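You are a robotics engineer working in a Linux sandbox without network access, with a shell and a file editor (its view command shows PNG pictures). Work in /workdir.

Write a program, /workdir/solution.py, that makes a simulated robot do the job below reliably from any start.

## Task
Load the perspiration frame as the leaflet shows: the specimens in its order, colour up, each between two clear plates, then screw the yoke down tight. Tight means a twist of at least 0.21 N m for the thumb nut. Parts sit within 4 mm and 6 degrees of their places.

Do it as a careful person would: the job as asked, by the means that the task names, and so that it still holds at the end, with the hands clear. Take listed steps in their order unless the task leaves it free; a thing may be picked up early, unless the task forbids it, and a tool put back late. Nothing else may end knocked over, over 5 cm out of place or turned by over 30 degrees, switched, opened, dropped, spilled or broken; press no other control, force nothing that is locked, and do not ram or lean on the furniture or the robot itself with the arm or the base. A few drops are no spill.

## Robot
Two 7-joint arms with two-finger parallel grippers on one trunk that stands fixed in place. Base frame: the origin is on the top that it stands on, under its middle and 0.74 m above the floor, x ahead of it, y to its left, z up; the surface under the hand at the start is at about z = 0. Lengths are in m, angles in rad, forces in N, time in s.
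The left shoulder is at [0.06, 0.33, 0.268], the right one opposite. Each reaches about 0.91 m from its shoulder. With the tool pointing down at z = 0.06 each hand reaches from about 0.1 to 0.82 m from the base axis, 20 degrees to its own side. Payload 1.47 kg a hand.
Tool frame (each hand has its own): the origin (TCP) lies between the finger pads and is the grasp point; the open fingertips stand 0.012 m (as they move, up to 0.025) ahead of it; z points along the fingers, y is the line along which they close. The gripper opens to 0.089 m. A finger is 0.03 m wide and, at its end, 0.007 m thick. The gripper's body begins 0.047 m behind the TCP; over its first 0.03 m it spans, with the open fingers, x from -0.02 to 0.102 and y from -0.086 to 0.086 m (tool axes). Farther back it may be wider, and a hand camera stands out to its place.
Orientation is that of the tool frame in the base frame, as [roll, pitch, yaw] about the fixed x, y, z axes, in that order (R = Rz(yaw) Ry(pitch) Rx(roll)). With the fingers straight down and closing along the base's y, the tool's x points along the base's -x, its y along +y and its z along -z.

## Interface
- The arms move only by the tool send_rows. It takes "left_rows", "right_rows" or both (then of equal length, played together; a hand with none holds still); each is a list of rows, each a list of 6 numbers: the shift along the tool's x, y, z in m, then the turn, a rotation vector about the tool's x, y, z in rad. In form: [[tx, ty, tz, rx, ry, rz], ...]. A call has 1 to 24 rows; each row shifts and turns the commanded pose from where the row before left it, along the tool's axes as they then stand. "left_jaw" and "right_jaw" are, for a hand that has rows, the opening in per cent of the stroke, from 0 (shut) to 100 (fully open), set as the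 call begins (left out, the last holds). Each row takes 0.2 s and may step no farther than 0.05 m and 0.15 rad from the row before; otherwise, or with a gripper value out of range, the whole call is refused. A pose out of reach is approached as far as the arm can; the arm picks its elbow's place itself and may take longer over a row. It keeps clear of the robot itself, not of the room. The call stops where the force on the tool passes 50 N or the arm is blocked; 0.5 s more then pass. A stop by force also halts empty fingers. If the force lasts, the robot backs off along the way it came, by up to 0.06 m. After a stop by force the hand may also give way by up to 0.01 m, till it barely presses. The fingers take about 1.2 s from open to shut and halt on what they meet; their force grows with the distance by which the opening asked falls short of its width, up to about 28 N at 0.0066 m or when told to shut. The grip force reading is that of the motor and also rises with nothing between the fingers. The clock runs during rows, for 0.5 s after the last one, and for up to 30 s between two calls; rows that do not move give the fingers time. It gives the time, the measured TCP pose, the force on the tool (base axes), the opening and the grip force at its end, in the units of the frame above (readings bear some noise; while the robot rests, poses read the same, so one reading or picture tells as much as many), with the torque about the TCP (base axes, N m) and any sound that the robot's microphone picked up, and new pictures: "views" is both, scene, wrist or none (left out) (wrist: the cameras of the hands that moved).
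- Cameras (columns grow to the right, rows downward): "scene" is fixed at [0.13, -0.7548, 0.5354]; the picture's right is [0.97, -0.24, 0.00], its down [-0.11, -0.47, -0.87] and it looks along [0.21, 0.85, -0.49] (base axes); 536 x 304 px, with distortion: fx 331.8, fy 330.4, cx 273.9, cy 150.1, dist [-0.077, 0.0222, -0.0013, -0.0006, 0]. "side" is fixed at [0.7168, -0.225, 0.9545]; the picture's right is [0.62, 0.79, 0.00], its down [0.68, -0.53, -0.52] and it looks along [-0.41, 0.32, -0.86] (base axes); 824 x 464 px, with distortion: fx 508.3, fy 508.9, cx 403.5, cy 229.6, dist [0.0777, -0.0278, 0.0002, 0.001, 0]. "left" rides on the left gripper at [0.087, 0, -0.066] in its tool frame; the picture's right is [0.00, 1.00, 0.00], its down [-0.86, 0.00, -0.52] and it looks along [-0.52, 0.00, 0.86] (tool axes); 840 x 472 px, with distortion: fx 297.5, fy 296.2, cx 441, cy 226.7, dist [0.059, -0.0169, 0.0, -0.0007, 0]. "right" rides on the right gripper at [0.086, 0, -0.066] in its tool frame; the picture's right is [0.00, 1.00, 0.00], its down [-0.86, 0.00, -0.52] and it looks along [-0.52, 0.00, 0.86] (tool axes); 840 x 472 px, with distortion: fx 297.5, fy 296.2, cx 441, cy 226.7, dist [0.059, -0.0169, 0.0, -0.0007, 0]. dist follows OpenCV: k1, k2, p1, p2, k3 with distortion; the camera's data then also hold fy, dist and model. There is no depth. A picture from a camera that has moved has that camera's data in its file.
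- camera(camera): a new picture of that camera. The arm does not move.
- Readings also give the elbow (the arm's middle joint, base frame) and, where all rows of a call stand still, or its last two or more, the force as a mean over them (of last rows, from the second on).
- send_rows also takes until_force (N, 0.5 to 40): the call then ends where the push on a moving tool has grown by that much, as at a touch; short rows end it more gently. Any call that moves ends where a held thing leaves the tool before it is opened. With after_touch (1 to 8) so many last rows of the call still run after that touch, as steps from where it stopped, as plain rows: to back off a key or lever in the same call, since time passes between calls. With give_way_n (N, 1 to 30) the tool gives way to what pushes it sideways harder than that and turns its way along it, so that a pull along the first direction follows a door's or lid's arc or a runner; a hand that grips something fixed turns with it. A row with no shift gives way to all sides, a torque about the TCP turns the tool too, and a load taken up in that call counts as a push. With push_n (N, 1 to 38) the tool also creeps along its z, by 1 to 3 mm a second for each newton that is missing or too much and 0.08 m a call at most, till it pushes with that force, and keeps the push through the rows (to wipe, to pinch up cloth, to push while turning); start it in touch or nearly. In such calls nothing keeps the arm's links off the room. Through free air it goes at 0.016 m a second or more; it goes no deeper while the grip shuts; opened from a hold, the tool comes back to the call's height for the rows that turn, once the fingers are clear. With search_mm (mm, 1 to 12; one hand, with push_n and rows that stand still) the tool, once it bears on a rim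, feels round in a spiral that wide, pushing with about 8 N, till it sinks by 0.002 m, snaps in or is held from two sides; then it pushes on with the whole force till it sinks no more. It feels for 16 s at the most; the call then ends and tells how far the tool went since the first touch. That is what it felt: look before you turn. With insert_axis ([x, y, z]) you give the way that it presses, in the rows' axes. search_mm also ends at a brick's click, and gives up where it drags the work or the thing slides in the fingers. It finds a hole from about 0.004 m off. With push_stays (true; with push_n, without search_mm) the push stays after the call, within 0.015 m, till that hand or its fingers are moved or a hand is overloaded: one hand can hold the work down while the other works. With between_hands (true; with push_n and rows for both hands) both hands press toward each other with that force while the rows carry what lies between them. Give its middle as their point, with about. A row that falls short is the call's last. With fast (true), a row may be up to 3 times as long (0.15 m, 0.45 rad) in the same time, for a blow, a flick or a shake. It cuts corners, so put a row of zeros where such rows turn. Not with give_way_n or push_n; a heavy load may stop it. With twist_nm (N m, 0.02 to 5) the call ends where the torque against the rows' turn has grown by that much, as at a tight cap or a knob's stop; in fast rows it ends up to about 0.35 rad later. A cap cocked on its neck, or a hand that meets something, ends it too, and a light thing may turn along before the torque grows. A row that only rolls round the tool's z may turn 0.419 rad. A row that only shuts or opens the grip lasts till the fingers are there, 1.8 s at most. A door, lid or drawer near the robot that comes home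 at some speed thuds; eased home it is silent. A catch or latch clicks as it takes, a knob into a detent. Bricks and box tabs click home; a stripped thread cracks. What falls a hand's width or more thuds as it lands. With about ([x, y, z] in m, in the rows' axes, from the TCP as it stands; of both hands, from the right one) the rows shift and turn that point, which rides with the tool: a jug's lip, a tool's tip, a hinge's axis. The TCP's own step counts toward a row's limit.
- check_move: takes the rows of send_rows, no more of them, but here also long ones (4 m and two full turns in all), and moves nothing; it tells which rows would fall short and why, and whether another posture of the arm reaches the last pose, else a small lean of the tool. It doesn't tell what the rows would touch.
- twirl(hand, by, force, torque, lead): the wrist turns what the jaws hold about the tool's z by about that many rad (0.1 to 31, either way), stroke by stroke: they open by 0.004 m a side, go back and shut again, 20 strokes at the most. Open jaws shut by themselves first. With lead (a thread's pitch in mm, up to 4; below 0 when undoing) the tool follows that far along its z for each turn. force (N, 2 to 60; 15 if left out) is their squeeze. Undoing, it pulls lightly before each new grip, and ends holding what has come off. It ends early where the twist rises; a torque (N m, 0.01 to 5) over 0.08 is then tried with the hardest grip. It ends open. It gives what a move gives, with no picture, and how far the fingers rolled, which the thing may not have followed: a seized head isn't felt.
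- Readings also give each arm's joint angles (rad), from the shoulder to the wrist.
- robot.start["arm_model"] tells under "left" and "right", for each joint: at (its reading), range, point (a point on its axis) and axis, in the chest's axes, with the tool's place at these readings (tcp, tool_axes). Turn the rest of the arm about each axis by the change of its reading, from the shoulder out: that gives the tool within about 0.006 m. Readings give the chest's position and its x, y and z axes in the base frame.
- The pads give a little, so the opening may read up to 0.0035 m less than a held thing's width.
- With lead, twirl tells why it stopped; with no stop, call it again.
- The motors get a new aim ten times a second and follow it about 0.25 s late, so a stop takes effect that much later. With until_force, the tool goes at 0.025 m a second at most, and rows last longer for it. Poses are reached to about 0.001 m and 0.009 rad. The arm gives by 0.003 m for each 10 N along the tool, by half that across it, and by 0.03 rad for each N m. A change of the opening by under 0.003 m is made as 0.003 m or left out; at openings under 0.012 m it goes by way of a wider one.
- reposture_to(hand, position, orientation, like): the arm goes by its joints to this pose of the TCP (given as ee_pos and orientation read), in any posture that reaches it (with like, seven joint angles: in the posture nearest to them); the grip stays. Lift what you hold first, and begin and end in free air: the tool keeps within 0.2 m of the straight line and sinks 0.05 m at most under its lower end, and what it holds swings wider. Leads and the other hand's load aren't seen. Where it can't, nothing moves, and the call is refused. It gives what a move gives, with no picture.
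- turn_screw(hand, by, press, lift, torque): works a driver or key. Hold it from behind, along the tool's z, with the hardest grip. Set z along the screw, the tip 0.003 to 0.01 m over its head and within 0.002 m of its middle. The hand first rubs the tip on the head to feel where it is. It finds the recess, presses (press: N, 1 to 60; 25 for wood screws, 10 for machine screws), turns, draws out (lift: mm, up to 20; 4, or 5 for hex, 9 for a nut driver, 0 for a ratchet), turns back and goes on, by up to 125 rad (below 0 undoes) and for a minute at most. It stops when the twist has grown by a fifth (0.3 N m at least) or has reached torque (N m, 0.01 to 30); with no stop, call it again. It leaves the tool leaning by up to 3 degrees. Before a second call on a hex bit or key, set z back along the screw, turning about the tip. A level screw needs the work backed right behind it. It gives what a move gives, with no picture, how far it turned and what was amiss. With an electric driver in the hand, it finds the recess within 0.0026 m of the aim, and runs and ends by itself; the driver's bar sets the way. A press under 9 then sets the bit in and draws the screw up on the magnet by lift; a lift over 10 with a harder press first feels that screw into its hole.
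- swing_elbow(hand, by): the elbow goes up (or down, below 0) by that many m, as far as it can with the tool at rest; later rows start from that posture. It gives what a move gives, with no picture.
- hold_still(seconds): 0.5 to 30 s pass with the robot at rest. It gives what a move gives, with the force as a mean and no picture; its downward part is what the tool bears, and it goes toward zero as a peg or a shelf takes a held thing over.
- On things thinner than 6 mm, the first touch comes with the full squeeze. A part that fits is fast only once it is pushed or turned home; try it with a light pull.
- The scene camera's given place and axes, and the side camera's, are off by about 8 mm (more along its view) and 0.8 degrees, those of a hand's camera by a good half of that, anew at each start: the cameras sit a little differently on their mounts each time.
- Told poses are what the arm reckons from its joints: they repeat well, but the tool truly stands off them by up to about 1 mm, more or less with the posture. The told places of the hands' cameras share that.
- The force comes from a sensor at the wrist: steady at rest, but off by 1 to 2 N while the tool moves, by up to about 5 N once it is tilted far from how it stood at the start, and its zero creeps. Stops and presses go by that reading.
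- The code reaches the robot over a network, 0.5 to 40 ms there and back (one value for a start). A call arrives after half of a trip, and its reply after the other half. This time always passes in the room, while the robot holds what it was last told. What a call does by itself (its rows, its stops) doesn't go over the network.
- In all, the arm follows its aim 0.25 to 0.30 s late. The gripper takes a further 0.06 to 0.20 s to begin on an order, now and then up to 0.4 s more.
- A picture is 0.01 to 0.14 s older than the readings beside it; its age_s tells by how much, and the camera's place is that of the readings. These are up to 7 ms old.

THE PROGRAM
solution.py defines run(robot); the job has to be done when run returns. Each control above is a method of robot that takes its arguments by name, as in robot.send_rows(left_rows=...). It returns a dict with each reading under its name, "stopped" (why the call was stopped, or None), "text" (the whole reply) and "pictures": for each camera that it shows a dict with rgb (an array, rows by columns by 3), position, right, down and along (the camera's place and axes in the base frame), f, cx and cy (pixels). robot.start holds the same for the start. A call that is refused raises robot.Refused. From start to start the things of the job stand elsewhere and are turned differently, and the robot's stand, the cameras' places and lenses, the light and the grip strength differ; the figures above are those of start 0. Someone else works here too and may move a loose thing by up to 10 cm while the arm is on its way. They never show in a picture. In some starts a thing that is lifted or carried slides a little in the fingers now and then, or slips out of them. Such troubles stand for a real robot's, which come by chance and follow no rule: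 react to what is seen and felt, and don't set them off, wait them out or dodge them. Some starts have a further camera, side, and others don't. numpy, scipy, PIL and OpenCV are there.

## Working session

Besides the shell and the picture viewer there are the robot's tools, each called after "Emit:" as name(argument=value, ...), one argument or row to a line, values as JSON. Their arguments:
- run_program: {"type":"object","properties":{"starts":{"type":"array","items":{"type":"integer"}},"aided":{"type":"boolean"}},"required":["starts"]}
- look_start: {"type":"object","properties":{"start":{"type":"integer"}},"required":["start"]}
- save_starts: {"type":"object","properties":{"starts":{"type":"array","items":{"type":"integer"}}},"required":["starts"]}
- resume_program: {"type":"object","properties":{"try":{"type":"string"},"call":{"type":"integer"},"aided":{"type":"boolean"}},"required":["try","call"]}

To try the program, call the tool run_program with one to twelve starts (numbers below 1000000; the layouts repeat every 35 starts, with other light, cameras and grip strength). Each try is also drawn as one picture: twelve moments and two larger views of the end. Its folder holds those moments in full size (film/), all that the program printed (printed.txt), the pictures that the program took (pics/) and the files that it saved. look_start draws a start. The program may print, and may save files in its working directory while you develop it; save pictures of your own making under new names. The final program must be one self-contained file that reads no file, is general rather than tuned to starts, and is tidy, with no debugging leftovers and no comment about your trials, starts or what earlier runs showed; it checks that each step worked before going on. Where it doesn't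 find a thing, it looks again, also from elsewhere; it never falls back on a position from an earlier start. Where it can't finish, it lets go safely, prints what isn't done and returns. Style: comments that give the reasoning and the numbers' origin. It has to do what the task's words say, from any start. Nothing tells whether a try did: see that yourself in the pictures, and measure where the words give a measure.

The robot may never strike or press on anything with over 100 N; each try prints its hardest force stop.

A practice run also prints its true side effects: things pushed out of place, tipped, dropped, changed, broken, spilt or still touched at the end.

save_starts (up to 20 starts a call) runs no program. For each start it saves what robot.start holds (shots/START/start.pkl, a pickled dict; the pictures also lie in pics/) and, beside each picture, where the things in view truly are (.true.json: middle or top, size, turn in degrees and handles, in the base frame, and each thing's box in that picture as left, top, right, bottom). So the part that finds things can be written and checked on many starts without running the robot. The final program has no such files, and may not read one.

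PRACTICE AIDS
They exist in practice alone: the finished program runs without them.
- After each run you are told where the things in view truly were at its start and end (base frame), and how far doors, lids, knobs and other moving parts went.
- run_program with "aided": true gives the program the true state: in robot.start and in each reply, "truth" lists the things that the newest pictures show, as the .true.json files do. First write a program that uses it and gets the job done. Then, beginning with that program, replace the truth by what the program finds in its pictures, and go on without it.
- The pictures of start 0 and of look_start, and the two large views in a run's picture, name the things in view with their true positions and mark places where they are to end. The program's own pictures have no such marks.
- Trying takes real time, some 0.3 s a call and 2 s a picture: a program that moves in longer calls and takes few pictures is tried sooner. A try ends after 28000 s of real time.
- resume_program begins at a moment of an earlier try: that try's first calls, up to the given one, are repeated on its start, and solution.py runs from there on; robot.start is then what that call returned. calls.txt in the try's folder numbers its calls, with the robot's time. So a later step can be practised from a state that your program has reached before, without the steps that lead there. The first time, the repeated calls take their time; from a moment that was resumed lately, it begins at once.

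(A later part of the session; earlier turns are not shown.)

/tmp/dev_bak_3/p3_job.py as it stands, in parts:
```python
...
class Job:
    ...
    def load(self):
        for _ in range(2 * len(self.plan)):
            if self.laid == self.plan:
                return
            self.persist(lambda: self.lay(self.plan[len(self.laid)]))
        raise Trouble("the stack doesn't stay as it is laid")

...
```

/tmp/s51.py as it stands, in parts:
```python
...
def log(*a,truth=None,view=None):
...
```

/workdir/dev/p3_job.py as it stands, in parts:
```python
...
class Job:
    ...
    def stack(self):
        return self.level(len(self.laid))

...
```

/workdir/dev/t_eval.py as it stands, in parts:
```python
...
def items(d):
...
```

View /workdir/runs/058_start202/film.png

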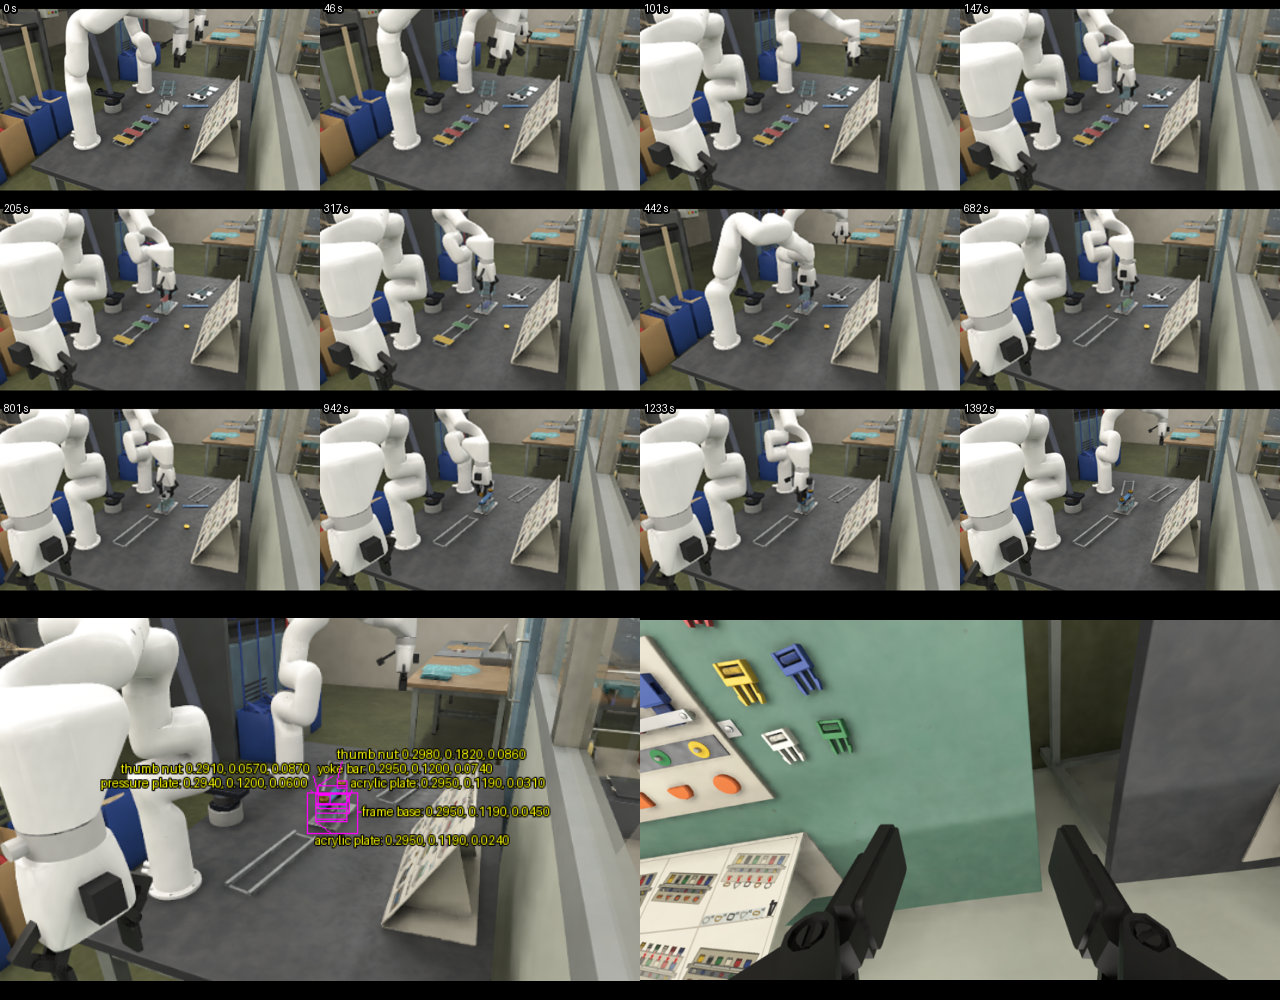

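```bash
cd /workdir && ls runs/058_start202/pics | head -8; ls runs/058_start202/pics | wc -l; cat runs/058_start202/pics/$(ls runs/058_start202/pics | grep json | tail -1) | head -c 900; echo; sed -n 1720,2130p solution.py
```

```text
000_left.json
000_left.png
000_right.json
000_right.png
000_scene.json
000_scene.png
000_side.json
000_side.png
186
{"position": [0.2976, 0.1437, 0.1994], "right": [0.9976, -0.0689, 0.0011], "down": [-0.0597, -0.8547, 0.5158], "along": [-0.0346, -0.5146, -0.8567], "f": 297.5, "cx": 441.0, "cy": 226.7, "fy": 296.2, "dist": [0.059, -0.0169, 0.0, -0.0007, 0], "model": "radial", "age_s": 0.025}
    def let_go(self, arm, kind):
        arm.load = None
        arm.set_gap(kind.width + SPARE_GAP)
        self.lift(arm)

    def free_hand(self, arm):
        """Bring a hand up, empty. If it finds no way to a bare spot, it leaves its load on
        whatever is below. With no load, it may yet be shut on a stud or a nut."""
        if arm.load:
            with contextlib.suppress(NoWay):
                self.lift(arm)
                self.set_aside(arm)
        if arm.load:
            kind = arm.load
            arm.feel_down(at_height(arm.pose, fingertip(arm.span)), 0.004)
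            self.let_go(arm, kind)
            self.find_fallen(kind, arm.pose[:3, 3])
        elif arm.pose[2, 3] < TRAVEL_Z - 0.005:
            arm.set_gap(arm.gap + SPARE_GAP)
            self.lift(arm)

    # ---- picking up

    def holds_for(self, part):
        """Groups of ways to pinch a part (the arguments of pinch), the best first. One that has
        fallen is pinched wherever both fingers get a bite of it. The hand then needn't follow its
        tilt all the way, since the pads hold at 30 degrees to its sides. After failed tries the
        order is shuffled a little. Close to a column or the frame, only a lean makes room for the
        wrist, and far out on the top it adds to the reach."""
        kind, gap = part.kind, part.kind.width + SPARE_GAP
        turns = np.arange(8) * np.pi / 4 if kind is NUT else (0, np.pi)
        if kind is NUT and part.pose[2, 2] < 0.1:       # on its rim, to be tipped toward the camera
            return [[(0, 0, 0, np.pi / 2)]]
        radius = min(arm.polar(part.place)[0] for arm in self.pilot.arms)
        leaning = [[(turn, 0, 0, 0, lean) for turn in turns
                    if self.elbow_room(pinch(part, turn, lean=lean), gap) > 0.003]
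                   for lean in (0.25, 0.5, 0.7, 0.9)
                   if radius < NEAR or radius > FAR and part.place[2] < RACK_TOP - 0.003]
        if not part.fallen:
            room = [min(0.01, self.elbow_room(pinch(part, turn), gap)) for turn in turns]
            return [[(turn, 0) for turn, left in zip(turns, room) if left > max(room) - 0.003],
                    *leaning]
        roll, pitch = np.arcsin(part.pose[2, 1]), -np.arcsin(part.pose[2, 0])
        shares = lambda angle: (0, 0.35, 0.7, 1) if abs(angle) > 0.09 and kind is not NUT else (0,)
        others = [other for other in self.parts if other is not part]
        rolls = np.array([-roll * k for k in shares(roll) if abs(roll * k) < 0.55])
        if kind in SPECIMENS and part.on_rails:
            # A finger that lands on a neighbour holds the hand up, so the other has to dip.
            beside = apply(part.pose, corners(0.03, gap + 0.014, 0, 0)).reshape(2, 2, 2, 3)
            rolls += 0.12 * np.sign(np.subtract(*self.ground(beside, others).max((0, 2))))
        tips = corners(0.03, kind.width + 0.004, 0, 0), corners(0.036, kind.width + 0.014, 0, 0)
        landing = [(x, side * (gap / 2 + y), fingertip(gap))
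                   for x in (-0.012, 0, 0.012) for y in (0.001, 0.006) for side in (1, -1)]
        ranked, dice = [], np.random.default_rng(self.tries)
        beside_frame = part.lies_flat and Part(FRAME, self.frame).covers(part.place, 0.06)
        for hold in itertools.product(turns, (0, .006, -.006) if kind is NUT else
                                      (0, .014, -.014, .03, -.03), rolls,
                                      [-pitch * k for k in shares(pitch)],
                                      (0, 0.5)[:1 + beside_frame]):
            tool = pinch(part, *hold)
            ends = apply(drawn_back(tool, -fingertip(kind.width)), np.vstack(tips))
            sunk = max(0, (self.ground(ends, others) - ends[:, 2]).max())
            balls = hand_balls(shifted(tool, z=sunk), gap)[:5]
            room = min(self.elbow_room(shifted(tool, z=sunk), gap),
                       (balls[:, 2] - balls[:, 3] - self.ground(balls[:, :3])).min())
            spots = apply(shifted(tool, z=sunk), landing)       # a rail may be in the fingers' way
            blocked = ((self.top.room(spots) == 0) & (spots[:, 2] < RACK_TOP)).mean()
            bite = min(kind.thickness, 0.006) - sunk
            merit = (min(bite, 0.003) / 0.003 + min(room, 0.006) / 0.004 - 4 * blocked
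                     - np.abs(hold[1:]) @ (1.2 / kind.length, 1, 0.3, 1.2) - 0.5 * (1 + tool[2, 2])
                     + dice.normal(0, 0.15 * min(self.tries, 2)))
            ranked.append((merit, hold))
        ranked.sort(key=lambda entry: -entry[0])
        groups = []
        while ranked and len(groups) < 6:
            groups.append([hold for merit, hold in ranked[:6] if merit > ranked[0][0] - 0.5])
            del ranked[:len(groups[-1])]
        return groups[:2] + leaning + groups[2:]

    def approach(self, kind):
        """Bring the handiest arm over the handiest part of a kind. Returns the arm, the part and
        the way to pinch it."""
        def effort(choice):
            arm, part = choice
            return (self.strain(arm, part.place) + 1.2 * (not self.serves(arm))
                    + min(0.4, self.strain(arm, self.frame[:3, 3]))
                    + 0.3 * abs(arm.polar(part.place)[0] - 0.45) + 0.3 * (not arm.calibrated)
                    + 0.2 * (arm.polar(arm.pose[:3, 3])[1] * arm.outward > 0.85))

        gap = kind.width + SPARE_GAP
        choices = sorted(itertools.product(self.pilot.arms, self.known(kind)), key=effort)
        groups = {part: self.holds_for(part) for part in self.known(kind)}
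        for rank, (arm, part) in itertools.product(range(10), choices):
            holds = groups[part][rank] if rank < len(groups[part]) else []
            picks = [way_down(arm, pinch(part, *hold)) for hold in holds]
            if self.pilot.in_reach(arm, picks, gap):
                if not arm.calibrated:
                    self.calibrate(arm)
                with contextlib.suppress(NoWay):
                    return arm, part, holds[self.go(arm, picks, gap)]
        return None, None, None

    def size_up(self, arm, part, reach):
        """Measure a part that lies level under the hand. Returns whether it is still there, or
        has been made out so well from several sides that a pinch is worth a try."""
        if not part.fallen or part.lies_flat:
            view, turn = self.look(arm), 0 if part.kind is NUT else 10 * reach
            spans = (reach, reach, 0.7 * reach * (not part.fallen), 0, 0, turn)
            fits = [measure(view, look, part.pose, spans, (0, 0, 0.001, 0.02, 0.02, 0))
                    for look in ((NUT, UPTURNED_NUT) if part.kind is NUT else (part.look,))]
            pose, support = max(fits, key=lambda fit: fit[1])
            if support > SURE and looks_like(view, part.look, pose):
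                if part.kind is NUT:
                    part.overturned = support > fits[0][1]
                level = part.kind.rest if pose[2, 3] > part.kind.rest / 2 else 0.0
                part.pose = flat_pose(*pose[:2, 3], level, heading(pose))
                part.fallen |= level != part.kind.rest
                return True
        return part.score > FOUND

    def pick(self, arm, part, hold):
        """Pinch a part from just above and lift it. Returns whether the fingers have it. The
        fingertips reach down as they close, so where they may have to graze what a fallen part
        lies on, that is felt for first."""
        kind, tool = part.kind, pinch(part, *hold)
        closing, up = fingertip(kind.width) - fingertip(kind.width + SPARE_GAP), -tool[:3, 2]
        self.pilot.run(arm, [drawn_back(tool, 0.024)])
        touched = arm.feel_down(tool, 0.004, up)
        if part.fallen:
            # Amid the stack there is nothing to touch, and the next plate is only 2.4 mm lower.
            amid = Part(PLATE, self.frame).covers(part.place) and kind not in SPECIMENS
            touched = touched or arm.feel_down(drawn_back(tool, -closing - 0.002 * (not amid)),
                                               0.001, up)
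            arm.move([drawn_back(arm.target, closing - 0.0005 * touched)])
        short = (arm.pose - tool)[:3, 3] @ up
        if short < (0.003 if not part.fallen else 0.004 if part.lies_flat else 0.012):
            grip = inverse(arm.pose) @ part.pose
            roll = abs(grip[1, 2])
            arm.span = kind.width * np.sqrt(1 - roll ** 2)
            arm.set_gap(arm.span - SQUEEZE)
            if arm.holds() and arm.gap < kind.width + 0.002:
                arm.load, arm.grip = kind, grip
                if roll < 0.09 and abs(grip[0, 2]) < 0.09:      # the pads have squared it
                    arm.grip = make_pose(grip[:3, 3] * (1, 0, 1), FINGERS_DOWN[:3, :3])
                self.lift(arm, TRAVEL_Z + kind.length / 2 * np.hypot(*part.pose[2, :2]))
                if arm.holds():
                    self.tries = 0
                    return True
        self.let_go(arm, kind)
        return False

    def pluck(self, part):
        """Take a part that stands on a long edge by its faces, 12 mm deep, and set it aside.
        The hand follows its slant as far as the posts allow. Returns the new place."""
        kind, arm, side = part.kind, self.handiest(part.place), np.sign(part.pose[2, 1])
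        gap, dice = kind.thickness + 2 * SPARE_GAP, np.random.default_rng(self.tries)
        in_line, upright = -side * np.pi / 2, np.arctan2(-part.pose[2, 1], part.pose[2, 2])
        ranked = []
        for along, roll in itertools.product((0, 0.015, -0.015, 0.03, -0.03),
                                             np.linspace(in_line, upright, 4)):
            edge = part.pose @ nudge((along, side * (kind.width / 2 - 0.012), kind.thickness / 2,
                                      roll, 0, 0))
            for tool in (edge @ hand_pose(0, 0, fingertip(0), turn) for turn in (0, np.pi)):
                merit = (min(self.elbow_room(tool, gap), 0.006) / 0.004 - 10 * abs(along)
                         - (roll - in_line) ** 2 - 2 * (roll - upright) ** 2
                         + dice.normal(0, 0.15 * min(self.tries, 2)))
                ranked.append((merit, tool))
        ways = [way_down(arm, tool) for _, tool in sorted(ranked, key=lambda entry: -entry[0])[:6]]
        self.tries += 1
        if not arm.calibrated:
            self.calibrate(arm)
        _, near, tool = ways[self.go(arm, ways, gap)]
        self.pilot.run(arm, [near], until_force=12)
        arm.feel_down(tool, 0.004, -tool[:3, 2])
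        self.parts.remove(part)
        arm.set_gap(0)
        face = np.sign(tool[:3, 1] @ part.pose[:3, 2]) * (-1 if part.overturned else 1)
        arm.load, arm.span = kind, kind.thickness
        arm.grip = nudge((0, 0, fingertip(0) + kind.width / 2 - 0.012, -face * np.pi / 2, 0, 0))
        self.lift(arm, TRAVEL_Z + kind.width)
        if not arm.holds():
            raise Dropped(f"the {kind.name} isn't caught by its edge")
        self.tries = 0
        return self.set_aside(arm)

    def fetch(self, kind):
        """Pick up a part, square and near its middle, with an arm that can take it to the frame.
        Any other hold only serves to lay it out better. Returns the arm."""
        last = None
        for _ in range(10):
            self.hunt(kind, last)
            # From 45 degrees on it is taken by its faces; from 30 on, at every other try.
            if kind is not NUT and abs(self.known(kind)[0].pose[2, 1]) > (0.7, 0.5)[self.tries % 2]:
                last = self.pluck(self.known(kind)[0])
                continue
            arm, part, hold = self.approach(kind)
            if arm is None:
                self.draw_near(min(self.known(kind), key=lambda part: min(
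                    self.strain(arm, part.place) for arm in self.pilot.arms)))
                continue
            # It may be moved at any time, so it is measured from above and again from close by.
            there, hindered = self.size_up(arm, part, 0.018), None
            if there:
                way, self.tries = way_down(arm, pinch(part, *hold)), self.tries + 1
                if not arm.accepts(way):        # it is closer to a column than it seemed
                    continue
                hindered = arm.move(way[:2], until_force=12)
                there = hindered or self.size_up(arm, part, 0.005)
            self.parts.remove(part)
            last = part.place
            if hindered or not there:
                self.lift(arm)
            if not there:
                self.look_again(part)
            elif hindered or not self.pick(arm, part, hold):
                part = self.find_fallen(kind, last, [part.pose])
                for _ in range(3):
                    part = part and self.pull_clear(part)
            elif (arm.grip[2, 2] != -1 or abs(hold[1]) > kind.length / 6    # the pins leave 20 mm
                  or kind is NUT and part.place[2] > 0.003        # which way up is not known yet
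                  or not self.serves(arm)):
                last = self.set_aside(arm, part.overturned)
            elif part.overturned:
                last = self.turn_over(arm)
            else:
                return arm
        raise Trouble(f"a {kind.name} can't be picked up")

    def look_again(self, part):
        """Look for a part that isn't as it was last seen: it was moved, or knocked askew."""
        for view in itertools.islice(self.views_of(self.handiest(part.place), part.place, 0.33), 1):
            self.note(view, part.place, 0.3)
        near = [other for other in self.parts if other.kind is part.kind
                and np.linalg.norm(other.place - part.place) < 0.015]
        self.parts = [other for other in self.parts if other not in near]
        if near or len(self.known(part.kind)) < self.wanted[part.kind]:
            self.find_fallen(part.kind, part.place, [other.pose for other in near + [part]])

    def free_room(self, place):
        """How far it is from a place to the nearest thing on the top."""
        things = [part for part in self.parts] + [Part(FRAME, self.frame)]
        gaps = [np.linalg.norm(np.maximum(0, np.abs(apply(inverse(thing.pose), np.r_[place[:2], 0])[:2])
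                                          - (thing.kind.length / 2, thing.kind.width / 2)))
                for thing in things]
        return min(self.top.room(place), *gaps)

    def bare_spots(self, arm, room):
        """A few places with so much bare top all round, or nearly, handy for this arm and for one
        that works at the frame."""
        servers = [one for one in self.pilot.arms if self.serves(one)]
        spots = [np.r_[arm.around(radius, bearing), 0] for radius in np.arange(0.245, 0.66, 0.0225)
                 for bearing in arm.outward * np.arange(-1.2, 1.3, 0.06)]
        rooms = [min(self.free_room(spot), room) for spot in spots]
        spots = [spot for spot, left in zip(spots, rooms) if left > max(rooms) - 0.015]
        spots.sort(key=lambda spot: np.linalg.norm(spot - arm.pose[:3, 3]) + self.strain(arm, spot)
                   + min(2, *(self.strain(one, spot) for one in servers))
                   - 40 * min(self.free_room(spot), room))
        chosen = []
        for spot in spots:
            if len(chosen) < 5 and all(np.linalg.norm(spot - other) > 0.08 for other in chosen):
                chosen.append(spot)
        return chosen

    def put_down(self, arm, tool):
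        """Lower a held part till it or the fingers touch, and let go. Returns its pose."""
        kind = arm.load
        lowest = Part(kind, tool @ arm.grip).box[:, 2].min()
        self.pilot.run(arm, [shifted(tool, z=0.025 - min(lowest, 0))])
        arm.feel_down(tool, 0.002)
        pose = arm.pose @ arm.grip
        arm.load = None
        arm.set_gap(kind.width + 2 * SPARE_GAP)
        return pose

    def set_aside(self, arm, overturned=False):
        """Put a held part on the bare top, where it comes to lie flat. The hand leans so as to
        hold it level, as far as the camera lets it. One that hangs from its edge is set down at
        a slant, to fall on its back. Returns the place."""
        kind, lean = arm.load, np.clip(-np.arcsin(arm.grip[0, 2]), -0.9, 0.15)
        slant = nudge((0, 0, 0, -0.5 * int(1.2 * arm.grip[1, 2]), 0, 0))
        tools = [drawn_back(hand_pose(*spot[:2], -0.002, heading(arm.pose) + turn, lean) @ slant,
                            fingertip(arm.span))
                 for spot in self.bare_spots(arm, kind.length / 2 + 0.035)
                 for turn in (0, 1.3, -1.3)]
        tools = [tool for tool in tools if self.elbow_room(tool, STROKE) > 0.005]
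        high = np.clip(arm.pose[2, 3], TRAVEL_Z, 0.2)
        tool = tools[self.go(arm, [[at_height(tool, high), tool] for tool in tools])]
        pose = self.put_down(arm, tool)
        self.lift(arm)
        flat = flat_pose(*pose[:2, 3], 0, heading(pose))
        if pose[2, 2] > np.cos(0.1) and pose[2, 3] < 0.005:
            self.parts.insert(0, Part(kind, flat, 1.0, True, overturned))
        else:
            self.find_fallen(kind, pose[:3, 3], [flat])
        return pose[:3, 3]

    def turn_over(self, arm):
        """Lay a held part on its other face. It is put down and pinched anew by the lower edge
        of the fingertips, the hand leaning as far as it can, and then the hand leans the other
        way. That stands a specimen on end, 18 degrees past upright, to fall over; pinched 25 mm
        off its middle, it stands so high that the camera clears the top. A nut is too low for
        that, so it takes two quarter turns, and waits on its rim between the open fingers."""
        kind, ways = arm.load, []
        gap = kind.width + SPARE_GAP
        edges = [(0.025, 0, -0.925), (0.025, 0.082, 0.96)]      # ahead of the spot, height, lean
        if kind is NUT:
            edges = [(0.002, 0, -0.925), (0, 0.014, 0.55), (-0.001, 0.006, -0.925), (0, 0.014, 0.55)]
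        for spot, yaw in itertools.product(self.bare_spots(arm, 0.12), np.arange(12) * np.pi / 6):
            ahead = np.r_[direction(yaw), 0]
            under_hand = spot + np.outer(np.linspace(-0.13, 0.15, 8), ahead)
            under_wrist = spot + np.outer(np.linspace(-0.25, 0.27, 8), ahead)
            room = min(0.05, *map(self.free_room, under_hand))
            if not Part(FRAME, self.frame).covers(under_wrist, 0.07).any():
                down = hand_pose(*spot[:2], fingertip(kind.width) - 0.002, yaw)
                ways.append((room, [at_height(down, TRAVEL_Z), down] + [
                    on_edge(spot + x * ahead + (0, 0, z), yaw, lean, kind.width)
                    for x, z, lean in edges]))
        ways = [way for _, way in sorted(ways, key=lambda entry: -entry[0])[:10]]
        _, down, *turns = ways[self.go(arm, ways)]
        pose = self.put_down(arm, down)
        self.parts.insert(0, Part(kind, pose, 1.0, True, True))
        self.pilot.run(arm, [shifted(down, z=0.05), shifted(turns[0], z=0.03)], gap=gap)
        arm.feel_down(shifted(turns[0], z=-0.004), 0.002)
        arm.move([drawn_back(arm.target, fingertip(kind.width) - fingertip(gap) - 0.0005)])
        for number, (take, stand) in enumerate(zip(turns[::2], turns[1::2])):
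            if number:
                self.pilot.run(arm, [take])
            arm.set_gap(kind.width - SQUEEZE)
            if not arm.holds():
                break
            with contextlib.suppress(Trouble):      # should it slip, it is looked for all the same
                self.pilot.run(arm, [at_height(take, stand[2, 3] + 0.02), shifted(stand, z=0.012)])
                arm.feel_down(stand, 0.002)
            arm.set_gap(gap + SPARE_GAP * (kind is not NUT))
        self.lift(arm, turns[-1][2, 3] + 0.1)
        self.parts.pop(0)
        self.find_fallen(kind, pose[:3, 3])
        return pose[:3, 3]

    # ---- sliding

    def drag(self, arm, tool, goal):
        """Press the fingertips on a part with 4 N, which takes a second, and take it along. A
        leaning hand's sensor reads up to 5 N off, so what it reads in free air is added."""
        self.pilot.run(arm, [shifted(tool, z=0.018)])
        push = float(np.clip(4 + arm.force[2], 1, 12))
        if arm.feel_down(shifted(tool, z=-0.006), 0.002):
            ahead = (goal - tool)[:3, 3]        # hand and pads give by 1.5 mm
            goal = shifted(goal, *0.0015 * ahead / np.linalg.norm(ahead))
            way = between(arm.pose, at_height(goal, arm.pose[2, 3]), 0.004, 0.04)
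            arm.send([STILL] * 6 + as_rows(arm.pose, way) + [STILL], push_n=push,
                     insert_axis=(-tool[2, :3]).tolist())

    def shove(self, part, goal):
        """Drag a part to a level pose, with upright fingers on its middle. Returns the arm."""
        arm, gap = self.handiest(part.place), max(0.012, part.kind.width - 0.022)
        middle = apply(part.pose, (0, 0, part.kind.thickness)) + (0, 0, fingertip(gap))
        motion = at_height(goal, 0) @ inverse(flat_pose(*part.place[:2], 0, heading(part.pose)))
        tools = [hand_pose(*middle, heading(part.pose) + turn) for turn in (0, np.pi, 1.57, -1.57)]
        ways = [[arm.over(tool, TRAVEL_Z), tool, motion @ tool] for tool in tools
                if min(self.elbow_room(tool, gap), self.elbow_room(motion @ tool, gap)) > 0]
        self.drag(arm, *ways[self.go(arm, ways, gap)][1:])
        self.parts.remove(part)
        self.lift(arm)
        return arm

    def pull_clear(self, part):
        """Drag a fallen part from what it leans on or lies against, if there is a way over bare
        top to where the fingers have 30 mm round it. Returns it as it is found after that.
        Webbing isn't dragged on rails: it clings to them, and would take the rack along."""
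        frame, steps = Part(FRAME, self.frame), np.arange(-0.17, 0.17, 0.003)
        if part.kind in SPECIMENS and part.on_rails:
            return None
        spots = part.place + list(itertools.product(steps, steps, [0]))
        things = spots[(self.top.room(spots) == 0) & ~part.covers(spots, 0.006) | frame.covers(spots)]
        beside = things[~part.covers(things)]

        def hindrance(shift):
            swept = np.any([part.covers(beside - share * shift) for share in (0.3, 0.6, 1)], axis=0)
            strain = min(self.strain(arm, part.place + shift) for arm in self.pilot.arms)
            return (3 * swept.sum() + part.covers(things - shift, 0.03).sum()
                    + 400 * np.linalg.norm(shift) + 30 * strain + 20 * shift.any())

        shift = min((np.r_[length * direction(way), 0] for length in (0, 0.02, 0.035, 0.05, 0.07)
                     for way in np.arange(16) * np.pi / 8), key=hindrance)
        if shift.any() and not frame.covers(part.place) and part.pose[2, 2] > np.cos(0.5):
            with contextlib.suppress(NoWay):
                goal = flat_pose(*(part.place + shift)[:2], 0, heading(part.pose))
                self.shove(part, goal)
                return self.find_fallen(part.kind, goal[:3, 3], [goal])
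        return None

    def draw_near(self, part):
        """Slide a part that no hand can pinch toward the shoulder, along its rails if it is on
        them. A neighbour that is in the way is put aside first."""
        kind, arm = part.kind, min(self.pilot.arms, key=lambda arm: self.strain(arm, part.place))
        if not arm.calibrated:
            self.calibrate(arm)
        self.parts.remove(part)
        part = self.find_fallen(kind, part.place, [part.pose])
        if part is None:
            return
        place, (radius, bearing) = part.place, arm.polar(part.place)
        inward, on_rails = bearing + np.pi, place[2] > RACK_TOP - 0.003
        if on_rails:
            inward += wrap(2 * (heading(part.pose) + np.pi / 2 - inward)) / 2
        way = np.outer(np.arange(0.01, 0.3, 0.002), np.r_[direction(inward), 0])
        goal = FAR + 0.005 - self.drawn_in * on_rails
        shift = next((step for step in way if arm.polar(place + step)[0] < goal), None)
        if shift is None or radius < FAR - 0.02:
            raise Trouble(f"the {kind.name} is out of reach")
```

```bash
cd /workdir && sed -n 2130,2540p solution.py
```

```text
            raise Trouble(f"the {kind.name} is out of reach")
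        for other in (other for its in KIT if its is not kind for other in self.known(its)):
            if arm.polar(other.place)[0] < radius - 0.02 and other.covers(
                    np.linspace(place, place + shift, 9), kind.width / 2 + SPARE_GAP).any():
                part.fallen = not on_rails
                self.set_aside(self.fetch(other.kind))
                return
        self.slide(arm, part, shift, inward, on_rails)

    def slide(self, arm, part, shift, inward, on_rails):
        """A hand that leans, with its camera on top, reaches 0.87 m with the lower edge of its
        fingertips. Between the rails they hook the part's far side. Elsewhere they press on it
        and take it along, but on rails no farther than they must, since the rack comes too. For
        that the part is then hooked so much farther in, and the rack is dragged back with it."""
        kind, ahead = part.kind, np.r_[direction(inward), 0]
        spot = part.place - (kind.width / 2 + 0.012) * ahead - (0, 0, 0.003)
        beyond = arm.polar(spot)[0] - 0.87
        hooks = on_rails and beyond < 0
        if hooks:
            stroke = shift + 0.008 * ahead
        else:
            spot = part.place + (0, 0, kind.thickness)
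            stroke = shift = min(beyond + 0.004, 0.04) * ahead if on_rails else shift
        gap, options = 0.0 if kind is NUT else 0.02, []
        for lean in (0.5, 0.7, 0.85):
            tool = on_edge(spot, inward, -lean, gap)
            options.append([shifted(tool, *(0.03 * ahead + (0, 0, 0.1))), shifted(tool, z=0.018),
                            tool, shifted(tool, *stroke)])
        _, above, tool, goal = options[self.go(arm, options, gap)]
        if hooks:
            self.pilot.run(arm, [above])
            arm.feel_down(tool, 0.002)
            # Leaning fingers would wedge the part down on the rails and drag the rack along, so
            # they rise a little in each short push, and back off after it.
            for pose in between(arm.pose, shifted(arm.pose, *stroke), 0.005, ROW_TURN):
                push, back = shifted(pose, z=0.0012), shifted(pose, *(-0.003 * ahead))
                arm.move([push, push, back], until_force=8)
        else:
            self.drag(arm, tool, goal)
        self.pilot.run(arm, [shifted(arm.pose, z=0.02),
                             shifted(arm.pose, *(0.03 * ahead + (0, 0, 0.1)))])
        carried = [other for other in self.parts if on_rails and not hooks and other.place[2] > 0.009
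                   and np.linalg.norm(np.cross(other.place - part.place, ahead)) < 0.02]
        for moved in set(carried + [part]):
            moved.pose, moved.fallen, moved.score = shifted(moved.pose, *shift), False, 1.0
        if on_rails and not hooks:
            self.drawn_in += np.linalg.norm(shift)
        elif hooks and self.drawn_in:
            back, self.drawn_in = shifted(part.pose, *(-self.drawn_in * ahead)), 0.0
            self.shove(part, back)
            self.parts.append(Part(kind, back, 1.0))

    # ---- making room

    def hemmed_in(self, frame):
        """By how much the frame is too close to a column for an upright hand to work in it."""
        places = apply(frame, [(0, 0, 0), (STUD_X, 0, 0), (-STUD_X, 0, 0)])
        return max(need - arm.polar(place)[0] for arm in self.pilot.arms
                   for place, need in zip(places, (NEAR + 0.01, NEAR - 0.01, NEAR - 0.01)))

    def towed(self, x, way):
        """The frame's poses, at every centimetre, as it trails behind the stud at x."""
        stud, yaw = apply(self.frame, (x, 0, 0))[:2], heading(self.frame)
        while True:
            stud = stud + 0.01 * direction(way)
            yaw += np.sign(x) * np.sin(way - yaw) * 0.01 / TRAIL
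            yield flat_pose(*(stud - x * direction(yaw)), 0, yaw)

    def tows(self):
        """Straight pulls (stud, direction, length) that slide the frame over bare top to where
        it is less hemmed in, the best first. What was seen of the frame itself spoils the map
        of the top round where it was found."""
        box = corners(FRAME.length, FRAME.width, 0, 0)[[0, 2, 6, 4, 0]]
        outline = np.vstack([np.linspace(a, b, 9) for a, b in zip(box, box[1:])])
        ranked = []
        for x, way in itertools.product((STUD_X, -STUD_X), np.arange(0, 2 * np.pi, 0.13)):
            room, best = 0.04, (10 * self.hemmed_in(self.frame), 0)
            for length, pose in zip(np.arange(0.01, 0.2, 0.01), self.towed(x, way)):
                points = apply(pose, outline)
                room = self.top.room(points[~self.first_seen.covers(points, 0.025)]).min(initial=room)
                if room < 0.01:
                    break
                best = min(best, (10 * max(0, self.hemmed_in(pose)) + length + 4 * (0.04 - room),
                                  length))
            if best[1]:
                ranked.append((best[0], x, way, best[1]))
        return [tow for _, *tow in sorted(ranked)]

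    def make_room(self):
        """Slide the frame away from a column. It is wider than the gripper opens, so it is towed
        by a stud, which takes some 20 N. The pads face the way of the pull, and hold the stud
        as low as the gripper's body lets them."""
        gap = 0.008 + 2 * SPARE_GAP
        for (x, way, length), arm in itertools.product(self.tows(), self.pilot.arms):
            pull = np.r_[length * direction(way), 0]
            tools = [hand_pose(*apply(self.frame, (x, 0, 0))[:2], 0.051, way + turn)
                     for turn in (np.pi / 2, -np.pi / 2)]
            ways = [[at_height(tool, TRAVEL_Z), tool, shifted(tool, *pull),
                     at_height(shifted(tool, *pull), TRAVEL_Z)] for tool in tools]
            if arm.polar(tools[0][:3, 3])[0] > 0.2 and self.pilot.in_reach(arm, ways, gap):
                if not arm.calibrated:
                    self.calibrate(arm)
                with contextlib.suppress(NoWay):
                    tool = tools[self.go(arm, ways, gap)]
                    break
        else:
            return
        self.check_frame(self.look(arm))
        tool = make_pose(apply(at_height(self.frame, tool[2, 3]), (x, 0, 0)), tool[:3, :3])
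        self.pilot.run(arm, [at_height(tool, STUD_TOP + 0.035)])
        if not arm.feel_down(tool, 0.005):
            arm.set_gap(0)
            if arm.gap > 0.004:
                line = between(arm.pose, shifted(arm.pose, *pull), 0.005, ROW_TURN)
                arm.send(as_rows(arm.pose, line), until_force=40)
                arm.target = arm.pose       # it lags under the pull
            poses = self.towed(x, way)
            for _ in range(round(np.linalg.norm((arm.pose - tool)[:2, 3]) / 0.01)):
                self.frame = next(poses)
            arm.set_gap(gap)
        self.lift(arm)
        self.find_frame()

    # ---- setting down

    def measure_load(self, view):
        """Measure a part in the fingers, and hide it from the view. Edges behind it can pass
        for its own, so it is taken to have slid only if that fits clearly better."""
        arm, kind = view.arm, view.arm.load
        turn = 0 if kind is NUT else 0.01
        pose, support = measure(view, kind, view.tool @ arm.grip, (.003, 0, 0, 0, 0, 0),
                                (0, .001, .0007, .005, .005, turn))
        slid, better = measure(view, kind, view.tool @ arm.grip, (.012, 0, .004, 0, 20 * turn, 0),
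                               (0, .002, 0, .01, .02, 2 * turn))
        if better > support + 0.15:
            pose, support = slid, better
        view.hide(apply(pose, corners(kind.length + 0.004, kind.width + 0.004, 0,
                                      kind.thickness + 0.002)))
        if support > 0.8 * SURE:
            arm.grip = inverse(view.tool) @ pose

    def over_frame(self, arm, x):
        """Carry a part over its place. It and the frame are measured in one picture there, so
        that what is left of the camera's error cancels. Returns its seat, in the frame's axes."""
        nut = arm.load is NUT
        seats = [flat_pose(x, 0, STUD_TOP if nut else self.stack, turn)
                 for turn in (nut_turns(x) if nut else (0, np.pi))]
        # With the hand off the middle, the frame's end would be out of the picture.
        centred = shifted(arm.grip, x=-arm.grip[0, 3])
        ways = [[self.frame @ at_height(seat, STUD_TOP + (0.02 if nut else 0.012)) @ inverse(centred),
                 self.frame @ seat @ inverse(arm.grip)] for seat in seats]
        seat = seats[self.go_to_turn(arm, ways) if nut else self.go(arm, ways)]
        if not arm.holds():
            raise Dropped(f"the {arm.load.name} is no longer in the fingers")
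        view = self.look(arm)
        self.measure_load(view)
        # From over a stud, little of the frame shows. A nut that misses does no harm, though.
        if not (self.check_frame(view) or self.confirmed or nut):
            raise Trouble("the frame isn't where it was")
        return seat

    def ease_down(self, arm, seat, rims):
        """Lower a held part onto its seat; returns whether it got there. Past the rims (the
        tops of studs and pins) it goes in steps of 1.2 mm, which build up 4 N at the most, and
        the force is read at rest, where it is good to 0.3 N. The posts' tapered tips push the
        part the way it has to go. Arm and camera together may err by 4 mm in height."""
        line, z, floor, stopped = seat, STUD_TOP + 0.004, seat[2, 3], None
        tool = lambda: self.frame @ at_height(line, z) @ inverse(arm.grip)
        self.pilot.run(arm, [tool()], step=0.01)
        rest = arm.force, arm.torque
        for _ in range(70):
            ahead = [z - rim - 0.002 for rim in (*rims, floor + 0.002) if z > rim - 0.005]
            step = np.clip(min(ahead, default=0), 0.0012, 0.006)
            push, twist = ((self.frame @ seat)[:3, :3].T @ (now - then)
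                           for now, then in zip((arm.force, arm.torque), rest))
            aside = np.array([push[0], push[1], twist[2] / STUD_X])
            size, borne = np.linalg.norm(aside), push[2] > 1.5 or bool(stopped)
            if borne and z < floor + 0.005 and (size < push[2] or stopped or z < floor - 0.002):
                return True
            if size > max(1.0, 0.5 * push[2]):
                shift = 0.0005 * aside / size
                line = line @ flat_pose(*shift[:2], 0, shift[2] / STUD_X)
                z -= 0 if borne or size > 2.5 else 0.0012
            elif borne:         # square on top of a post; the torque tells on which side
                away = (np.sign(twist[1]), 0) if z > PIN_TOP + 0.005 else (0, -np.sign(twist[0]))
                line, z = line @ make_pose((*0.0008 * np.array(away), 0)), z + 0.0024
            else:
                z -= step
            if z < floor - 0.007 or np.linalg.norm((line - seat)[:2, 3]) > 0.0035:
                break
            stopped = arm.move([tool()], until_force=12)
        return False

    def seat(self, arm):
        """Set a held part on the stack, and let go."""
        kind = arm.load
        rims = [] if kind in SPECIMENS else [STUD_TOP] if kind is YOKE else [STUD_TOP, PIN_TOP]
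        for _ in range(3):
            seat = self.over_frame(arm, 0)
            if self.ease_down(arm, seat, rims):
                self.let_go(arm, kind)
                return
            self.lift(arm)
        raise Blocked(f"the {kind.name} doesn't go into the frame")

    # ---- checking and mending

    def unlay(self, pose=None):
        """Count the top part of the stack as one that has to be picked up again."""
        kind = self.laid.pop()
        self.wanted[kind] += 1
        pose = self.frame @ make_pose((0, 0, self.stack)) if pose is None else pose
        self.parts.insert(0, Part(kind, pose, 2.0, fallen=True))

    def inspect(self, arm):
        """See that the top specimen lies in its place, under a plate or not. If it doesn't,
        clear the way to it. The posts hold all other parts to within 1 mm."""
        count = max((n for n, kind in enumerate(self.laid) if kind in SPECIMENS), default=None)
        if count is None or PRESSURE_PLATE in self.laid:
            return
        for view in itertools.chain([self.look(arm)], self.views_of(arm, self.frame[:3, 3])):
            self.check_frame(view)
            place = self.frame @ make_pose((0, 0, self.level(count)))
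            pose, support = measure(view, self.laid[count], place, (.012, .011, 0, 0, 0, .2),
                                    (0, 0, .001, 0, 0, 0))
            off = np.linalg.norm((pose - place)[:2, 3]), abs(wrap(heading(pose) - heading(place)))
            if support > SURE:
                break
        if support > SURE and off[0] < 0.003 and off[1] < np.radians(4):
            return
        if len(self.laid) > count + 1:
            self.unlay()
            self.set_aside(self.fetch(PLATE))
        self.unlay(pose)
        if support < SURE:
            self.find_fallen(self.parts.pop(0).kind, place[:3, 3])

    def lay(self):
        """Fetch the next part and put it on the stack."""
        kind = self.plan[len(self.laid)]
        fell_in = [part for part in self.known(kind) if not part.overturned
                   and self.is_seated(part, 0.015) and part.pose[2, 2] > np.cos(0.08)]
        if fell_in and self.is_seated(fell_in[0]):
            self.parts.remove(fell_in[0])
            arm = self.handiest(self.frame[:3, 3])
        elif fell_in and kind in SPECIMENS and self.shoves < 2:
            # Near the plate's edge it is hard to pinch, but it slides with ease.
            turn = np.pi * (fell_in[0].pose[:3, 0] @ self.frame[:3, 0] < 0)
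            self.shoves += 1
            arm = self.shove(fell_in[0], self.frame @ flat_pose(0, 0, 0, turn))
        else:
            arm, self.shoves = self.fetch(kind), 0
            self.seat(arm)
        self.laid.append(kind)
        self.wanted[kind] -= 1
        self.confirmed = False
        self.inspect(arm)

    def recover(self, trouble):
        """Come back to a known state: empty hands up, and the frame and any lost part found."""
        print(f"{trouble}; looking again")
        for arm in self.pilot.arms:
            kind, place = arm.load, arm.pose[:3, 3]
            if kind and (isinstance(trouble, Dropped) or not arm.holds()):
                self.let_go(arm, kind)
                self.find_fallen(kind, place)
                return
            self.free_hand(arm)
        self.find_frame()
        if isinstance(trouble, Blocked) and self.wanted[PLATE]:     # a lost one may lie there
            self.find_fallen(PLATE, self.frame[:3, 3])

    # ---- the nuts

    def start_nut(self, x):
        """Fetch a nut and set it on a stud. Its bore has a chamfer, which centres it from 1.5 mm
        off if the hand presses and gives way; from farther off it has to be felt for."""
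        arm = self.fetch(NUT)
        for _ in range(3):
            seat = self.over_frame(arm, x)
            tool = self.frame @ seat @ inverse(arm.grip)
            self.pilot.run(arm, [shifted(tool, z=0.006)])
            if arm.feel_down(shifted(tool, z=-LEAD_IN - 0.004), 0.0012):
                for way in ({"give_way_n": 1.5, "push_n": 8}, {"search_mm": 3, "push_n": 6}):
                    arm.send([STILL] * 10, **way)
                    off = arm.pose[:3, 3] - tool[:3, 3]
                    if abs(off[2] + LEAD_IN) < 0.6 * LEAD_IN and np.hypot(*off[:2]) < 0.005:
                        arm.load, self.confirmed = None, False
                        self.nuts[x], self.wanted[NUT] = 0.0, self.wanted[NUT] - 1
                        self.turn_nut(arm, x, 2.0, SNUG)
                        return
            self.pilot.run(arm, [shifted(arm.pose, z=0.02)])
        raise Trouble("the nut doesn't go onto its stud")

    def turn_nut(self, arm, x, angle, torque):
        """Turn the nut between the fingers and leave it. Returns whether it rose to torque."""
        start = arm.pose
        bears = arm.twirl(angle, torque)
        self.nuts[x] += arm.readings["fingers rolled"]
        route = [shifted(arm.pose, z=0.025)]
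        if not arm.accepts(route):      # the camera may have come round under a shoulder
            route = [at_height(start, arm.pose[2, 3] + rise) for rise in (0, 0.025)]
            arm.set_gap(NUT.width + SPARE_GAP)
        self.pilot.run(arm, route, gap=NUT.width + SPARE_GAP)
        return bears

    def grip_nut(self, x):
        """Bring the open fingers round the nut on a stud. Returns the arm, and the nut's height
        over the yoke as it is seen."""
        z = max(STUD_TOP - LEAD_IN - PITCH * self.nuts[x] / (2 * np.pi), self.stack)
        stud = apply(self.frame, (x, 0, z))
        nuts = [self.frame @ flat_pose(x, 0, z, turn) for turn in nut_turns(x)]
        tools = [pinch(Part(NUT, nut), 0) for nut in nuts]
        arm = min(self.pilot.arms, key=lambda arm: self.strain(arm, stud) + 2 * (
            not self.serves(arm)) + np.linalg.norm(arm.pose[:3, 3] - stud) + (not arm.calibrated))
        if not arm.calibrated:
            self.calibrate(arm)
        nut = nuts[self.go_to_turn(arm, [[shifted(tool, z=0.025), tool] for tool in tools],
                                   NUT.width + SPARE_GAP)]
        view = self.look(arm)
        pose, support = measure(view, NUT, nut, (.004, .004, .005, 0, 0, 0))
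        if support > SURE:
            self.pilot.run(arm, [shifted(pinch(Part(NUT, pose), 0), z=0.015)])
            if not arm.feel_down(pinch(Part(NUT, pose), 0), 0.004):
                return arm, pose[2, 3] - self.frame[2, 3] - self.stack
        raise Trouble("a nut isn't found on its stud")

    def screw_down(self):
        """The yoke rocks on the pressure plate's bosses, so the nuts are brought down together:
        each by count to within a turn of the yoke, then by turns, until neither goes on."""
        free_run = 2 * np.pi * (STUD_TOP - LEAD_IN - self.stack) / PITCH - 6
        for x in sorted(self.nuts, key=self.nuts.get, reverse=True):
            while self.nuts[x] < free_run - 1:
                if self.turn_nut(self.grip_nut(x)[0], x, min(15, free_run - self.nuts[x]), SNUG):
                    break
        firm = []
        for _ in range(24):
            x = min((x for x in self.nuts if x not in firm), key=self.nuts.get)
            before, (arm, height) = self.nuts[x], self.grip_nut(x)
            # Over a turn past the yoke, it can only be weak fingers that slide round the nut.
            bears = self.turn_nut(arm, x, 3.0, np.interp(before - free_run, (12, 18), TIGHT))
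            if bears and height > 0.004:
                raise Trouble("a nut binds before it reaches the yoke")
            # A nut that goes on may have taken the load off the other.
            firm = (firm if self.nuts[x] - before < 1 else []) + [x] * bears
            if len(firm) == 2:
                self.tight = True
                return
        raise Trouble("the nuts don't come tight")

    # ---- the whole

    def step(self):
        if self.frame is None:
            self.survey()
        elif not self.plan:
            self.plan = [kind for specimen in self.read_leaflet() for kind in (PLATE, specimen)]
            self.plan += [PLATE, PRESSURE_PLATE, YOKE]
        elif self.hemmed_in(self.frame) > 0.02 and self.moves < 4 and not self.nuts:
            self.moves += 1
            self.make_room()
        elif self.laid != self.plan:
            self.lay()
        elif len(self.nuts) < 2:
            self.start_nut(next(x for x in (STUD_X, -STUD_X) if x not in self.nuts))
        else:
            self.screw_down()

    def work(self):
        """Sixteen steps do the job; the rest are for making up what goes wrong. It gives up
        after eight failures in a row."""
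        trouble, failures = None, 0
        for _ in range(60):
            try:
                if trouble:
                    self.recover(trouble)
                self.step()
                trouble, failures = None, 0
                if self.tight:
                    return
            except (Trouble, self.robot.Refused) as error:
                trouble, failures = error, failures + 1
                if failures == 8 or self.frame is None or isinstance(error, Missing):
                    raise
        raise Trouble("the stack doesn't stay as it is laid")

    def withdraw(self):
        """Put down what is held, and take both hands away."""
        for arm in self.pilot.arms:
            try:
                self.free_hand(arm)
                self.pilot.park(arm)
            except (Trouble, self.robot.Refused) as error:
                print(f"The {arm.side} hand stays where it is: {error}")

    def left_undone(self):
        if not self.plan:
            return "the whole job"
        return ", ".join([f"lay the {kind.name}" for kind in self.plan[len(self.laid):]]
                         + ["fit a thumb nut"] * (2 - len(self.nuts)) + ["tighten the nuts"])


def run(robot):
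    job = Job(robot)
    try:
        job.work()
    except Exception as error:      # whatever it is, the hands must not stay in the work
        print(f"Stopped: {error}. Not done: {job.left_undone()}.")
    job.withdraw()
```

```bash
cd /workdir && cat > tools/stackpics.py <<'E'
"""For finished runs: plan views of the frame from the program's own hand pictures, one for each colour in time order, and the last."""
import sys, glob, json, os, cv2, numpy as np
ENDS = json.load(open(sys.argv[1])); out = sys.argv[2]
HUES = {'red': 1, 'yellow': 51, 'green': 130, 'blue': 226}
rows = []
for run, (x, y, deg) in ENDS.items():
    seq = []
    files = sorted(glob.glob(f'runs/{run}/pics/*_left.png') + glob.glob(f'runs/{run}/pics/*_right.png'), key=lambda f: int(os.path.basename(f).split('_')[0]))
    for f in files:
        c = json.load(open(f[:-3] + 'json')); p = np.array(c['position'])
        if np.hypot(p[0] - x, p[1] - y) > 0.16 or p[2] > 0.3: continue
        a = np.radians(deg); u, v = np.meshgrid(np.linspace(-.1, .1, 200), np.linspace(.06, -.06, 120))
        P = np.stack([x + u * np.cos(a) - v * np.sin(a), y + u * np.sin(a) + v * np.cos(a), 0 * u + .032], -1) - p
        X, Y, Z = (P @ np.array(c[k]) for k in ('right', 'down', 'along')); X, Y = X / Z, Y / Z
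        r2 = X * X + Y * Y; s = 1 + r2 * (c['dist'][0] + r2 * c['dist'][1])
        im = cv2.remap(cv2.imread(f), (X * s * c['f'] + c['cx']).astype('f4'), (Y * s * c['fy'] + c['cy']).astype('f4'), cv2.INTER_LINEAR)
        t = np.log(im[40:80, 50:150, ::-1] + 12.0) @ np.exp(2j * np.pi / 3 * np.arange(3))
        sh = {k: ((np.abs(np.angle(t * np.exp(-1j * np.radians(h)))) < .3) & (np.abs(t) > .4)).mean() for k, h in HUES.items()}
        k = max(sh, key=sh.get)
        seq.append((k if sh[k] > .3 else None, sh[k], im, os.path.basename(f)))
    groups = []
    for k, s, im, n in seq:
        if k is None: continue
        if not groups or groups[-1][0] != k: groups.append([k, []])
        groups[-1][1].append((s, n, im))
    print(run, [g[0] for g in groups])
    tiles = [max(g[1], key=lambda e: e[0])[2] for g in groups][:5]
    tiles += [np.zeros((120, 200, 3), 'u1')] * (4 - len(tiles)) + [seq[-1][2]]
    row = np.hstack(tiles[:4] + tiles[-1:]).copy(); cv2.putText(row, run[-3:], (3, 16), 0, .55, (255, 255, 255), 2)
    rows.append(row)
cv2.imwrite(out, np.vstack(rows))
E
cat > /tmp/ends58.json <<'E'
{"058_start200":[0.287,0.217,-86],"058_start201":[0.349,0.268,180],"058_start202":[0.295,0.119,-94],"058_start203":[0.205,0.139,-156],"058_start204":[0.326,0.215,179],"058_start205":[0.307,0.111,117],"058_start206":[0.273,0.102,42],"058_start207":[0.273,-0.196,135],"058_start208":[0.383,0.15,-179],"058_start209":[0.386,-0.205,178],"058_start210":[0.297,0.099,-125],"058_start211":[0.188,-0.008,87]}
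E
python3 tools/stackpics.py /tmp/ends58.json view/stack58.png; cat runs/058_start*/printed.txt | sort | uniq -c
```

```text
058_start200 ['red', 'blue', 'yellow', 'green']
058_start201 ['red', 'blue', 'yellow', 'green', 'blue']
058_start202 ['red', 'blue', 'yellow', 'green']
058_start203 ['red', 'blue', 'yellow', 'green']
058_start204 ['red', 'blue', 'yellow', 'green']
058_start205 ['red', 'blue', 'yellow', 'green']
058_start206 ['red', 'blue', 'yellow', 'green', 'blue']
058_start207 ['red', 'blue', 'yellow', 'green']
058_start208 ['red', 'blue', 'yellow', 'green', 'blue']
058_start209 ['red', 'blue', 'yellow', 'green']
058_start210 ['red', 'blue', 'yellow', 'green', 'blue']
058_start211 ['red', 'blue', 'yellow', 'green']
      1 the blue specimen has slipped out of the fingers; looking again
      8 the clear plate has slipped out of the fingers; looking again
      1 the clear plate is out of reach; looking again
      1 the red specimen has slipped out of the fingers; looking again
      1 the yellow specimen has slipped out of the fingers; looking again
```

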